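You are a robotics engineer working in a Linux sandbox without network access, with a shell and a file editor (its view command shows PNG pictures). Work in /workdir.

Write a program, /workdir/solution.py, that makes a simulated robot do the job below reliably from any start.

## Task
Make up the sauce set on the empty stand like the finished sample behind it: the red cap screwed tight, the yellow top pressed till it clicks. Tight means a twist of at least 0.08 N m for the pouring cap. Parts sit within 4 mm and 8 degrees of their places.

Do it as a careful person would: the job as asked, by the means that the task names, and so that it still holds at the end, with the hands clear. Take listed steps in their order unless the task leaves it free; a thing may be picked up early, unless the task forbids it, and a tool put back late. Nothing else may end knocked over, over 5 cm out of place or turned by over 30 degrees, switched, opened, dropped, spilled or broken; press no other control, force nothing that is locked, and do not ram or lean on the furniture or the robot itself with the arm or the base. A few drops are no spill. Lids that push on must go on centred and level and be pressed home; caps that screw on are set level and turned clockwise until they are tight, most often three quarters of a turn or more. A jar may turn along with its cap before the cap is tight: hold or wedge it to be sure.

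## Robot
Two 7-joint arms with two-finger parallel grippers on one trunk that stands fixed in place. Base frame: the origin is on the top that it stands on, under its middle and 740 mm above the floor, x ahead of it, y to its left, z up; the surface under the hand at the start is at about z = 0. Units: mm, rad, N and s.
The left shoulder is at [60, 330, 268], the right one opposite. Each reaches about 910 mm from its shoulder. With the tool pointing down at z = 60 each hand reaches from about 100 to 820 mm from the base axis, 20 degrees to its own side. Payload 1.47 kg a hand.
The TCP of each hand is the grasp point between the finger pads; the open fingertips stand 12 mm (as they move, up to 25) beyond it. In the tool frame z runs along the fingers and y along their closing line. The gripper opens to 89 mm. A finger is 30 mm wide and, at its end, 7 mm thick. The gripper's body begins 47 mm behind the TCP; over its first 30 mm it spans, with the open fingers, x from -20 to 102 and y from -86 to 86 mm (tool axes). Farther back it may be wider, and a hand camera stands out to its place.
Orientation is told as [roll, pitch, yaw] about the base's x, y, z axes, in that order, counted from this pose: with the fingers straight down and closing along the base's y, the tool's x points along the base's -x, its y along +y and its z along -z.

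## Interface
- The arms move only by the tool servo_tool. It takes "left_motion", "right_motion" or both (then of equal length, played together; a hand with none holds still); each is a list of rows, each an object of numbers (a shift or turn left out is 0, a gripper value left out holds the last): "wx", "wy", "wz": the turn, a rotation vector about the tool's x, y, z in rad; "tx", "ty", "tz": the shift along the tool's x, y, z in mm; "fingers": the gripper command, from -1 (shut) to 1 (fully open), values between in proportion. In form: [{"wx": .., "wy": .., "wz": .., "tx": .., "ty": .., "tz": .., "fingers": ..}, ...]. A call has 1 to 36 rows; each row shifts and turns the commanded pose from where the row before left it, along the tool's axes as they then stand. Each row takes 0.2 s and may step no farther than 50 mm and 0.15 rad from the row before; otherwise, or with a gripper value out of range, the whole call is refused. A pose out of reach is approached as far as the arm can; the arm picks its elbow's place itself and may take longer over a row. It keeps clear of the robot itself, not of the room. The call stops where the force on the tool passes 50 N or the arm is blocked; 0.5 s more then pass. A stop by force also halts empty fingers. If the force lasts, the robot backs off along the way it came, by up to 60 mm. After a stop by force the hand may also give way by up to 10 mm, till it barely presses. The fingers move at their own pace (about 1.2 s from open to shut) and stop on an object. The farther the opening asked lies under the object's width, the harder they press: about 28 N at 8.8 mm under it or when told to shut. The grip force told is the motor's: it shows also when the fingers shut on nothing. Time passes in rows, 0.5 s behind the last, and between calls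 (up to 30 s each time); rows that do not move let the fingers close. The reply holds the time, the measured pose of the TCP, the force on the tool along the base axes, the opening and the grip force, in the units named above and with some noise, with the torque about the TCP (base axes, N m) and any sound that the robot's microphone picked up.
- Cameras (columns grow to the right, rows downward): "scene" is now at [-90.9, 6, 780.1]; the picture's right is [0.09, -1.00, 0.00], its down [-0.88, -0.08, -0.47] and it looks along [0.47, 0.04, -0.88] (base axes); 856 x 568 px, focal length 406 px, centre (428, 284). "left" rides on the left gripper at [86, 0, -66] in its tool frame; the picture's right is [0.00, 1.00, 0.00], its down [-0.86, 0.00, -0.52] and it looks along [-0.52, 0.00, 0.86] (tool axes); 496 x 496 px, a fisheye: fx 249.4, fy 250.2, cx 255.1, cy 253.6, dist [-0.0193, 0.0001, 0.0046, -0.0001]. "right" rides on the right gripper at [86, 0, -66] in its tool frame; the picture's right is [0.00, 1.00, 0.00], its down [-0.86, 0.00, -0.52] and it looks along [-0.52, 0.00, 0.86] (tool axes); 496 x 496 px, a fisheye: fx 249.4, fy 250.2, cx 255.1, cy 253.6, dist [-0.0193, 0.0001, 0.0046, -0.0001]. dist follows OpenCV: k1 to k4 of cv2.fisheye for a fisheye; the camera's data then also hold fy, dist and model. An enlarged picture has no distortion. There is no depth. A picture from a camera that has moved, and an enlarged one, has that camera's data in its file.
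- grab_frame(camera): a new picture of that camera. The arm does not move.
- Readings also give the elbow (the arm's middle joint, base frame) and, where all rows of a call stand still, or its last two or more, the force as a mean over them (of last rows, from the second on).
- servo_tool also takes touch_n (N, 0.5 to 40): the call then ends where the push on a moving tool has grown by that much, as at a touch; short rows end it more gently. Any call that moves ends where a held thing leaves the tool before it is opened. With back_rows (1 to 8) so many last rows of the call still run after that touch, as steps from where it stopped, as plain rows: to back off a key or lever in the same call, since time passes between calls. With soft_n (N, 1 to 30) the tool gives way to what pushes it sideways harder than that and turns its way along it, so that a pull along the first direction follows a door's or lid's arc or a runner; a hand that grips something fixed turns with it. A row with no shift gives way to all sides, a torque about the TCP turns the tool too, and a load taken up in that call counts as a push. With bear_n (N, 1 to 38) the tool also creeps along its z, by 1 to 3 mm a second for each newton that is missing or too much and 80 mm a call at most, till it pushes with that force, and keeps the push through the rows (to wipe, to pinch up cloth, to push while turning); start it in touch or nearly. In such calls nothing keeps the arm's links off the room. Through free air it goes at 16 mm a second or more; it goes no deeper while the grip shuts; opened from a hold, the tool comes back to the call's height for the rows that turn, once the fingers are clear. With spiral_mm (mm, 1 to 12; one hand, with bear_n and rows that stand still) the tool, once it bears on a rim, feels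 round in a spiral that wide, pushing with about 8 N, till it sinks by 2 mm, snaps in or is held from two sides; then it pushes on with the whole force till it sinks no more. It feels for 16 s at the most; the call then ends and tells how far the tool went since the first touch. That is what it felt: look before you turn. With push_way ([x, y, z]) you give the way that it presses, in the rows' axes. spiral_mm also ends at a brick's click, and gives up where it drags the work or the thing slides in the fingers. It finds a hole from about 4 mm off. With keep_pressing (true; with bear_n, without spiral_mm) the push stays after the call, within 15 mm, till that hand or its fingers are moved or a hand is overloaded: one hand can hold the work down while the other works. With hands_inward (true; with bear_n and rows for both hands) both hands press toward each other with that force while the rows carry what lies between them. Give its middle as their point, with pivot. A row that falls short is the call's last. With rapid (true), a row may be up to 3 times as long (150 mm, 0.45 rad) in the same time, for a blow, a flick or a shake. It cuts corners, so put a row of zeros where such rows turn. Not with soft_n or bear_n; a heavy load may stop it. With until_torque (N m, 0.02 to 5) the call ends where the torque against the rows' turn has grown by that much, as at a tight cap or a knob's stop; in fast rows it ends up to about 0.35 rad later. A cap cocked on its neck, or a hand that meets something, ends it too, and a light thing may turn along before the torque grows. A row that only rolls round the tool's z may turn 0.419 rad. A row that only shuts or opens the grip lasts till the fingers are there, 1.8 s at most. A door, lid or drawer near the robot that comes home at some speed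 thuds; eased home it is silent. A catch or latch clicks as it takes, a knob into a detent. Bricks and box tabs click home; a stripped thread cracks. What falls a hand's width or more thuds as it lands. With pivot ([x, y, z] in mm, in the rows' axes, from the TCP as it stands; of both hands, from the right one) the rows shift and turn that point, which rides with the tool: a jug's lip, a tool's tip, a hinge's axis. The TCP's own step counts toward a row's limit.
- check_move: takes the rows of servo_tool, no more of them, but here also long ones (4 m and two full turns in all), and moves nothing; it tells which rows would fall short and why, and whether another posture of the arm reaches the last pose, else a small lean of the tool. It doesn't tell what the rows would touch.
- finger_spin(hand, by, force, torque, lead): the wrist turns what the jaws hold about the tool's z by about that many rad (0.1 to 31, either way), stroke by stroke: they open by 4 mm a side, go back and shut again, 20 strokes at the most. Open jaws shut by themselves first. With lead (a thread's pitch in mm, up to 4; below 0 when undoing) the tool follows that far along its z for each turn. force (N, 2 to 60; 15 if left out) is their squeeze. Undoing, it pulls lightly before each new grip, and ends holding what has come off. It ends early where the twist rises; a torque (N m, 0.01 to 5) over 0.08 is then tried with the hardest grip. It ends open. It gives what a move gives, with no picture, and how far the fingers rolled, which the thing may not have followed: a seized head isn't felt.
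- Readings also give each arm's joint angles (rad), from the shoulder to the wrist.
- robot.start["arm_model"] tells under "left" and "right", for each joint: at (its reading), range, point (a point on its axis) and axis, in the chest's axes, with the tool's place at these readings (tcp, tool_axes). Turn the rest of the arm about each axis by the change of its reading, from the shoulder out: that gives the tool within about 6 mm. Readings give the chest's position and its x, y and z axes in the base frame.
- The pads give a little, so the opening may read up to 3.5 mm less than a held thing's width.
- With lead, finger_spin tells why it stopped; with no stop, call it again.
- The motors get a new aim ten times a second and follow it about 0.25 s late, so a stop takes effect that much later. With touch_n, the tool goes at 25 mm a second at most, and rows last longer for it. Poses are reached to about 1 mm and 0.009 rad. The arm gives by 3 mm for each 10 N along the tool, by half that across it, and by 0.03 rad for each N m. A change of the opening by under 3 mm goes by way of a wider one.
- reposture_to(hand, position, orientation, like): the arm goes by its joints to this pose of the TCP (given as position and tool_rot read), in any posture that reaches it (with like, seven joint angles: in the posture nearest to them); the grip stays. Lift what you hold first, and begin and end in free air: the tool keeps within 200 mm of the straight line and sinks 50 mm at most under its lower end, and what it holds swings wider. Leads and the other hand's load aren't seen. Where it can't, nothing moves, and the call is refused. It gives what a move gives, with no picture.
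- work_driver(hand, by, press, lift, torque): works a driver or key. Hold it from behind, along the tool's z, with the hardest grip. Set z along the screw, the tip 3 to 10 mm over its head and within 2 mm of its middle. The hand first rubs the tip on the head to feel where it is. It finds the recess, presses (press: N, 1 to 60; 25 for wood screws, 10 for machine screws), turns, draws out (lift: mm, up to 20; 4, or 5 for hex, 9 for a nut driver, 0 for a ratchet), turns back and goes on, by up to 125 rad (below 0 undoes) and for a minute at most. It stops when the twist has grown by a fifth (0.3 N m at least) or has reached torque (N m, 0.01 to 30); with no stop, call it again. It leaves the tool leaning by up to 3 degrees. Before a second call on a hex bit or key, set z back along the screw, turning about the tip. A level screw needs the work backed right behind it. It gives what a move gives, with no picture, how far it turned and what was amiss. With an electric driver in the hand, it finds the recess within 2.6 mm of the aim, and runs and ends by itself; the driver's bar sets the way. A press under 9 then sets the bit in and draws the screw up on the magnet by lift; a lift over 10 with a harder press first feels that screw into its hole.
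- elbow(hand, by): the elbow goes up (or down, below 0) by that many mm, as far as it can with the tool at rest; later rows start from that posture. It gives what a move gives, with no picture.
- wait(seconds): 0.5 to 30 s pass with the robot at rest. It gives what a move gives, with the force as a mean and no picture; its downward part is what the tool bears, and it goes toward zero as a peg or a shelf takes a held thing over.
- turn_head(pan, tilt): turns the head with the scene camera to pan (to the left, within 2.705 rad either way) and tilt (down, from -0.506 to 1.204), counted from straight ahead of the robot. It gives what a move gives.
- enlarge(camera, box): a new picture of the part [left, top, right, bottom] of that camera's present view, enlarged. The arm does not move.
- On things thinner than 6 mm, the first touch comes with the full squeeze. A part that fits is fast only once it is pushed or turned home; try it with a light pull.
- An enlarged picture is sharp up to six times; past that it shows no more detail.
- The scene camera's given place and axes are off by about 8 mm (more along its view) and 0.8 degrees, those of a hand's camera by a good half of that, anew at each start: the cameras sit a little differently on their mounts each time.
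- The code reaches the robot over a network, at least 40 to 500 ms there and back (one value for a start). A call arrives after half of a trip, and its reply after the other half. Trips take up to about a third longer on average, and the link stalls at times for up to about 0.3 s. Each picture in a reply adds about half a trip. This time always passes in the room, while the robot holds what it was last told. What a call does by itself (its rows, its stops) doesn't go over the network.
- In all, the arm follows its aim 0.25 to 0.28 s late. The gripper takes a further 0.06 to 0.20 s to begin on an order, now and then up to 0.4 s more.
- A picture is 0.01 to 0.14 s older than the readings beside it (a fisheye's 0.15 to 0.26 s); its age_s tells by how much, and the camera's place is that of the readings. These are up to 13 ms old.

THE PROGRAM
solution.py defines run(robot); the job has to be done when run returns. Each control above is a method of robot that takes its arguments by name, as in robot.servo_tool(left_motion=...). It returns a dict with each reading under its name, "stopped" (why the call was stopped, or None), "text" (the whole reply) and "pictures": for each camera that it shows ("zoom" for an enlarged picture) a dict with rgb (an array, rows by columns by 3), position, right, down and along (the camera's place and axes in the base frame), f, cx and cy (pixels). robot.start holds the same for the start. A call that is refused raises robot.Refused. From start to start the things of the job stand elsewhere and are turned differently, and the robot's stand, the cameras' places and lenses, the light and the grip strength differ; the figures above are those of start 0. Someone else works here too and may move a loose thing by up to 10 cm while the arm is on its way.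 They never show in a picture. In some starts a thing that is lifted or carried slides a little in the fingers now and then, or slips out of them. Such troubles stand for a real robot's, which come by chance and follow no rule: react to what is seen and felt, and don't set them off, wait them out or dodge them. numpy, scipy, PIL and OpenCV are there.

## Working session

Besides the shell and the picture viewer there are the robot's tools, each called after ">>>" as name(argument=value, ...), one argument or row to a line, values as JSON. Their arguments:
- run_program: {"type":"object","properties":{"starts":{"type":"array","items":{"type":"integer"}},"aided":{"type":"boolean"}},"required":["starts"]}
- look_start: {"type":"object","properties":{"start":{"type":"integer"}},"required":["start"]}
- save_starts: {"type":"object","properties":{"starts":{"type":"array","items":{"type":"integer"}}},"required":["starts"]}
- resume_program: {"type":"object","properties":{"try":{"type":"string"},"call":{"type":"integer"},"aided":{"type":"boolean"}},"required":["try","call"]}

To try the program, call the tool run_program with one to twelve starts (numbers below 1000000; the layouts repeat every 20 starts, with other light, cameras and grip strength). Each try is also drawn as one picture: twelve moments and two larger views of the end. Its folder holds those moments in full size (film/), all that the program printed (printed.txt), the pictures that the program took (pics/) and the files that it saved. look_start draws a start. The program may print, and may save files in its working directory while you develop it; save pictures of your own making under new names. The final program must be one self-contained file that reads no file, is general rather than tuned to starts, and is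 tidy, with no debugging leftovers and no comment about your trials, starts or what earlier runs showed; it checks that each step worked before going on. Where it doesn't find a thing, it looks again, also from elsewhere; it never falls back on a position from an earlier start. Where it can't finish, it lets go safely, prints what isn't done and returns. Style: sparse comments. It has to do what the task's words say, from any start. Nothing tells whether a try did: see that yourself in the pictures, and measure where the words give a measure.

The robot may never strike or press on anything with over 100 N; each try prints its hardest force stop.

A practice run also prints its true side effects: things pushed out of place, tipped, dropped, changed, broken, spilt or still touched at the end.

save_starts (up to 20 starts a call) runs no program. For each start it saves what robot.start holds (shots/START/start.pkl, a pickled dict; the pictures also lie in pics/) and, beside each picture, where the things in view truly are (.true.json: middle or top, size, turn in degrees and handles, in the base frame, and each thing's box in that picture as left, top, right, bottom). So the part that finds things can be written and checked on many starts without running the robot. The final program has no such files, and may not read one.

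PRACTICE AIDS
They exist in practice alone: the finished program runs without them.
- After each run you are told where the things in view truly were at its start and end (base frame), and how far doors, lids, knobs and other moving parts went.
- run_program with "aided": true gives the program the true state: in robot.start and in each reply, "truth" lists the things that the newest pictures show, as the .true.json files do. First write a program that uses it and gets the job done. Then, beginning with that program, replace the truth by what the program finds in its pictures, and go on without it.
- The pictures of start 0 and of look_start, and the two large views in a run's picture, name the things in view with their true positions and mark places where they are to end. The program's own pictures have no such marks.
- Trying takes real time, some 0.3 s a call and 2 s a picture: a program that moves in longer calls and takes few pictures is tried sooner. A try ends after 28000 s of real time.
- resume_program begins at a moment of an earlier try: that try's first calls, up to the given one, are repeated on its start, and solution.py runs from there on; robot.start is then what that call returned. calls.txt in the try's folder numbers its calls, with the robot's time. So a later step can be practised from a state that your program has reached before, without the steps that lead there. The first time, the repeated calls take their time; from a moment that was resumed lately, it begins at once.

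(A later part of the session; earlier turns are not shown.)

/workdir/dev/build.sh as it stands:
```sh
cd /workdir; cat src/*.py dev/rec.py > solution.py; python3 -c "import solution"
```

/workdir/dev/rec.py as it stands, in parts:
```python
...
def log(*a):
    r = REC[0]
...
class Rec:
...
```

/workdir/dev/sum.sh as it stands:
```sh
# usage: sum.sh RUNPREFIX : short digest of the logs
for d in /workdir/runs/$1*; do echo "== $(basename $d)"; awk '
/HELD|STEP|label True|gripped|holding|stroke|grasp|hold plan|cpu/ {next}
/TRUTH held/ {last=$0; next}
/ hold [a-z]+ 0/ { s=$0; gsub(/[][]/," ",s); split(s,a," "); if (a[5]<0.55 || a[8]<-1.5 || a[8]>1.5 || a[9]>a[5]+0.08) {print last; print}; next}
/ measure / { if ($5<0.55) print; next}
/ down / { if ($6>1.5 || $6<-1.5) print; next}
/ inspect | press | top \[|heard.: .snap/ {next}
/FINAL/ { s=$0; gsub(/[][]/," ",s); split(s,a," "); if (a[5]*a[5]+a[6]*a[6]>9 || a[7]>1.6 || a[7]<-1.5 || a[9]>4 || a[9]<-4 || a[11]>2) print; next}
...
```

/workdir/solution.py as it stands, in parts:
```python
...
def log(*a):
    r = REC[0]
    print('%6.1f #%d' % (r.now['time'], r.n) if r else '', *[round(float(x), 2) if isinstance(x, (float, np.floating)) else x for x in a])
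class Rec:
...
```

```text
 973.9 #585 measure sign 0.47 [1.   2.12 0.  ] [-0.    0.01  0.  ]
 975.5 #587 measure sign 0.44 [-0.27 -0.19  0.  ] [-0.01  0.    0.02]
 982.5 #592 measure sign 0.38 [-0.32 -3.08  0.  ] [-0.01 -0.01 -0.  ]
sign: the table sign is not where it was
 990.2 #595 STEP sign 990.2
 990.2 #595 grasp sign 3.75 ('left', -121.57689132997187, 0.0)
 998.0 #602 measure sign 0.42 [-0.19 -0.36  0.  ] [-0.   -0.    0.01]
 999.6 #604 measure sign 0.42 [-0.95 -1.69  0.  ] [-0.01  0.02 -0.  ]
1003.2 #606 measure sign 0.35 [-0.12 -0.32  0.  ] [-0.01  0.    0.01]
sign: the table sign is not where it was
Not done: sign
1010.7 #609 cpu 72.01
1010.7 #609 FINAL tin [ 0.81 -0.87  0.6 ] turn 1.0 tilt 0
1010.7 #609 FINAL bottle [1.09 0.64 0.4 ] turn 0.0 tilt 0
1010.7 #609 FINAL pot [ 0.01 -1.35  0.  ] turn 0.0 tilt 0
1010.7 #609 FINAL picks [-0.31 -0.8   1.  ] turn 0.0 tilt 0
1010.7 #609 FINAL lid [ 1.01 -1.35  0.5 ] turn 0.0 tilt 0
1010.7 #609 FINAL cap [1.09 0.64 0.  ] turn 0.0 tilt 0
1010.7 #609 FINAL top [ 0.81 -0.87  0.  ] turn 0.0 tilt 0
1010.7 #609 FINAL sign [-37.75 275.86 -51.  ] turn -38.0 tilt 104

start 13: the program ran to its end; ended at 720 s after 422 calls; force stops 0; side effects: none; picture: runs/020_start13/film.png
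truly, at the start (base frame, mm): sauce stand middle [300.0, -30.0, 15.0], turned -90.0 degrees; sauce bottle middle [428.0, -308.0, 44.0], turned 40.0 degrees; spice tin middle [170.0, -93.0, 31.0], turned -55.0 degrees; mustard pot middle [285.0, -216.0, 23.0], turned 40.0 degrees; toothpick pot middle [348.0, -254.0, 33.0], turned -13.0 degrees; table number sign middle [290.0, 272.0, 66.0], turned -89.0 degrees; mustard pot lid middle [517.0, 180.0, 14.0], turned 55.0 degrees; pouring cap middle [145.0, 101.0, 17.0], turned 85.0 degrees; shaker top middle [238.0, -384.0, 7.0], turned 175.0 degrees; sample pouring cap middle [564.0, 62.0, 101.0], turned -90.0 degrees; sample shaker top middle [564.0, -6.0, 69.0], turned 0.0 degrees; sample sauce bottle middle [564.0, 62.0, 54.0], turned -90.0 degrees; sample spice tin middle [564.0, -6.0, 41.0], turned 0.0 degrees; sample mustard pot lid middle [564.0, -70.0, 63.0], turned -90.0 degrees; sample table number sign middle [614.0, -30.0, 68.0], turned -90.0 degrees; sample mustard pot middle [564.0, -70.0, 33.0], turned -90.0 degrees
truly, at the end (base frame, mm): sauce stand middle [300.0, -31.0, 15.0], turned -90.0 degrees; sauce bottle middle [283.0, 60.0, 54.0], turned 174.0 degrees; spice tin middle [283.0, -8.0, 41.0], turned -179.0 degrees; mustard pot middle [284.0, -73.0, 33.0], turned 25.0 degrees; toothpick pot middle [285.0, -130.0, 43.0], turned 93.0 degrees; table number sign middle [334.0, -32.0, 68.0], turned -90.0 degrees; mustard pot lid middle [285.0, -73.0, 63.0], turned -124.0 degrees; pouring cap middle [283.0, 60.0, 101.0], turned 175.0 degrees; shaker top middle [283.0, -8.0, 69.0], turned -78.0 degrees
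55.] 5.8 26.6 [0.6 0.3 0.6]
 682.5 #400    TRUTH held sign err [-0.33 -0.43  0.7 ] tilt 0 vs 0.26 yaw -90.0 vs -90.18
 682.5 #401    TRUTH held sign err [-0.33 -0.43  0.7 ] tilt 0 vs 0.26 yaw -90.0 vs -90.18
 682.5 #401 hold sign 0.88 [-0.12  0.   -0.25] 0.83 [-0.05 -1.81  0.16] [-0.73 -0.04 -0.  ]
 689.0 #402    HELD sign [335. -30. 257.] 5.8 27.6 [-0.1  0.   0.7]
 689.0 #403    TRUTH held sign err [-0.49 -0.59  0.34] tilt 0 vs 0.36 yaw -90.0 vs -89.66
 689.0 #403 hold sign 0.91 [ 0.01  0.   -0.61] 0.91 [ 0.01 -0.56  0.66] [0.34 0.03 0.  ]
 689.0 #403 measure stand 0.75 [-0.44  0.06  0.  ] [0. 0. 0.]
 691.0 #404    HELD sign [334. -36. 150.] 5.8 27.2 [ 0.4 -0.5 -0.4]
 692.1 #405    HELD sign [334. -36. 150.] 5.8 27.0 [0.6 0.  0.2]
 693.3 #406    HELD sign [334. -34. 140.] 5.8 27.0 [-0.8 -0.4  0.1]
 694.4 #407    HELD sign [334. -33. 141.] 5.8 27.9 [-0.5  0.  -0.3]
 695.5 #408    HELD sign [333. -33. 140.] 5.8 26.9 [0.  0.5 0.3]
 696.7 #409    HELD sign [335. -33. 142.] 5.8 27.3 [-0.1  0.1  0.1]
 697.8 #410    HELD sign [334. -33. 141.] 5.8 26.8 [0.2 0.2 0.2]
 699.5 #411    HELD sign [333. -33. 141.] 5.8 26.7 [-0.7  0.5  0.1]
 699.5 #411 down sign True 18.74 [ 0.8  0.5 -0.3] [0.89 0.06]
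 701.4 #412    HELD sign [334. -34. 137.] 5.8 26.1 [ 0.8  0.5 -0.3]
 701.4 #413    TRUTH held sign err [ 0.05 -0.04  0.86] tilt 0 vs 0.34 yaw -90.0 vs -89.78
 701.4 #413 hold sign 0.91 [ 0.1   0.   -0.29] 0.92 [ 0.14 -0.13  0.75] [ 0.41 -0.02 -0.  ]
 701.4 #413 measure stand 0.78 [0.13 0.04 0.  ] [0. 0. 0.]
 703.4 #414    HELD sign [334. -34. 150.] 5.8 27.2 [0.2 0.1 0.4]
 704.5 #415    HELD sign [334. -34. 150.] 5.8 27.1 [-0.3  0.  -0.9]
 709.5 #416    HELD sign [334. -34. 141.] 5.8 27.5 [0.2 0.3 0.3]
 709.5 #416 down sign False -1.25 [ 0.3 -0.1 -0.8] [-0.21  1.71]
 710.8 #417    HELD sign [334. -32. 117.] 5.8 27.2 [ 0.3 -0.1 -0.8]
 713.0 #419 measure stand 0.77 [-0.03 -0.13  0.  ] [ 0.  0. -0.]
 713.0 #419 measure sign 0.93 [0.22 0.24 0.  ] [ 0. -0.  0.]
 713.0 #419 inspect sign [0.22 0.24 0.  ] 0.39 0.19
The sauce set is made up.
 720.3 #422 cpu 55.16
 720.3 #422 FINAL tin [-1.  -1.   0.6] turn 1.0 tilt 0
 720.3 #422 FINAL bottle [-1.  -1.   0.4] turn 0.0 tilt 0
 720.3 #422 FINAL pot [ 0. -2.  0.] turn 0.0 tilt 0
 720.3 #422 FINAL picks [1. 1. 1.] turn 0.0 tilt 0
 720.3 #422 FINAL lid [ 1.  -2.   0.5] turn 0.0 tilt 0
 720.3 #422 FINAL cap [-1. -1.  0.] turn 0.0 tilt 0
 720.3 #422 FINAL top [-1. -1.  0.] turn 0.0 tilt 0
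 720.3 #422 FINAL sign [ 0. -1.  0.] turn 0.0 tilt 0
```

```bash
cd /workdir && python3 - <<'E'
p='dev/rec.py'; s=open(p).read()
s=s.replace("""    print('%6.1f #%d' % (r.now['time'], r.n) if r else '', *[round(float(x), 2) if isinstance(x, (float, np.floating)) else x for x in a])""",
"""    with open('log.txt', 'a') as f: _print('%6.1f #%d' % (r.now['time'], r.n) if r else '', *[round(float(x), 2) if isinstance(x, (float, np.floating)) else x for x in a], file=f)
import builtins
_print = builtins.print
def print(*a):
    log('>>>', *a); _print(*[str(x)[:110] for x in a])""")
open(p,'w').write(s)
E
sed -i 's#\$d/printed.txt#$(ls $d/log.txt 2>/dev/null || echo $d/printed.txt)#' dev/sum.sh
for s in 4 7 12; do echo "== $s"; grep -n -E "TRUTH [a-z]|REPLY|^[a-z]+:" runs/020_start$s/printed.txt | grep -v "TRUTH held" | cut -c1-260 | head -24; done
```

```text
== 4
236: 570.3 #331    TRUTH shaker top [311.0, -311.0, 7.0] -> [353.0, -276.0, 7.0] yaw 71.0 tilt 0
238:top: the yellow top is not where it was
241:top: the yellow top or a thing beside it has moved
388:sign: the table sign does not go in
393: 760.8 #461    TRUTH table number sign [229.0, 291.0, 82.0] -> [285.0, 259.0, 16.0] yaw -118.0 tilt 103
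399:sign: the table sign is not where it was
430: 849.1 #519    REPLY servo_tool {'heard': 'snap'}
441:sign: the table sign is not between the fingers
448:sign: the table sign is not between the fingers
455:sign: the table sign is not between the fingers
462:sign: the table sign is not between the fingers
== 7
41:tin: the spice tin does not sit right
104: 266.0 #143    TRUTH mustard pot [420.0, -73.0, 23.0] -> [413.0, -148.0, 23.0] yaw 47.0 tilt 0
106:pot: the mustard pot is not where it was
109:pot: the mustard pot or a thing beside it has moved
323: 696.4 #409    REPLY servo_tool {'heard': 'snap'}
== 12
5:  83.0 #41    TRUTH spice tin [129.0, -20.0, 31.0] -> [87.0, -90.0, 31.0] yaw -89.0 tilt 0
6:  83.0 #42    TRUTH spice tin [87.0, -90.0, 31.0] -> [83.0, -96.0, 31.0] yaw -89.0 tilt 0
8:tin: the spice tin is not where it was
11:tin: the spice tin or a thing beside it has moved
336:sign: the table sign does not go in
341: 732.1 #429    TRUTH table number sign [298.0, 278.0, 82.0] -> [350.0, 249.0, 17.0] yaw -121.0 tilt 104
347:sign: the table sign is not where it was
352:tin: the spice tin could not be set down from that grip
431: 911.2 #542    REPLY servo_tool {'heard': 'snap'}
441:sign: the table sign is not where it was
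447:sign: the table sign is not where it was
453:sign: the table sign is not where it was
459:sign: the table sign is not where it was
```

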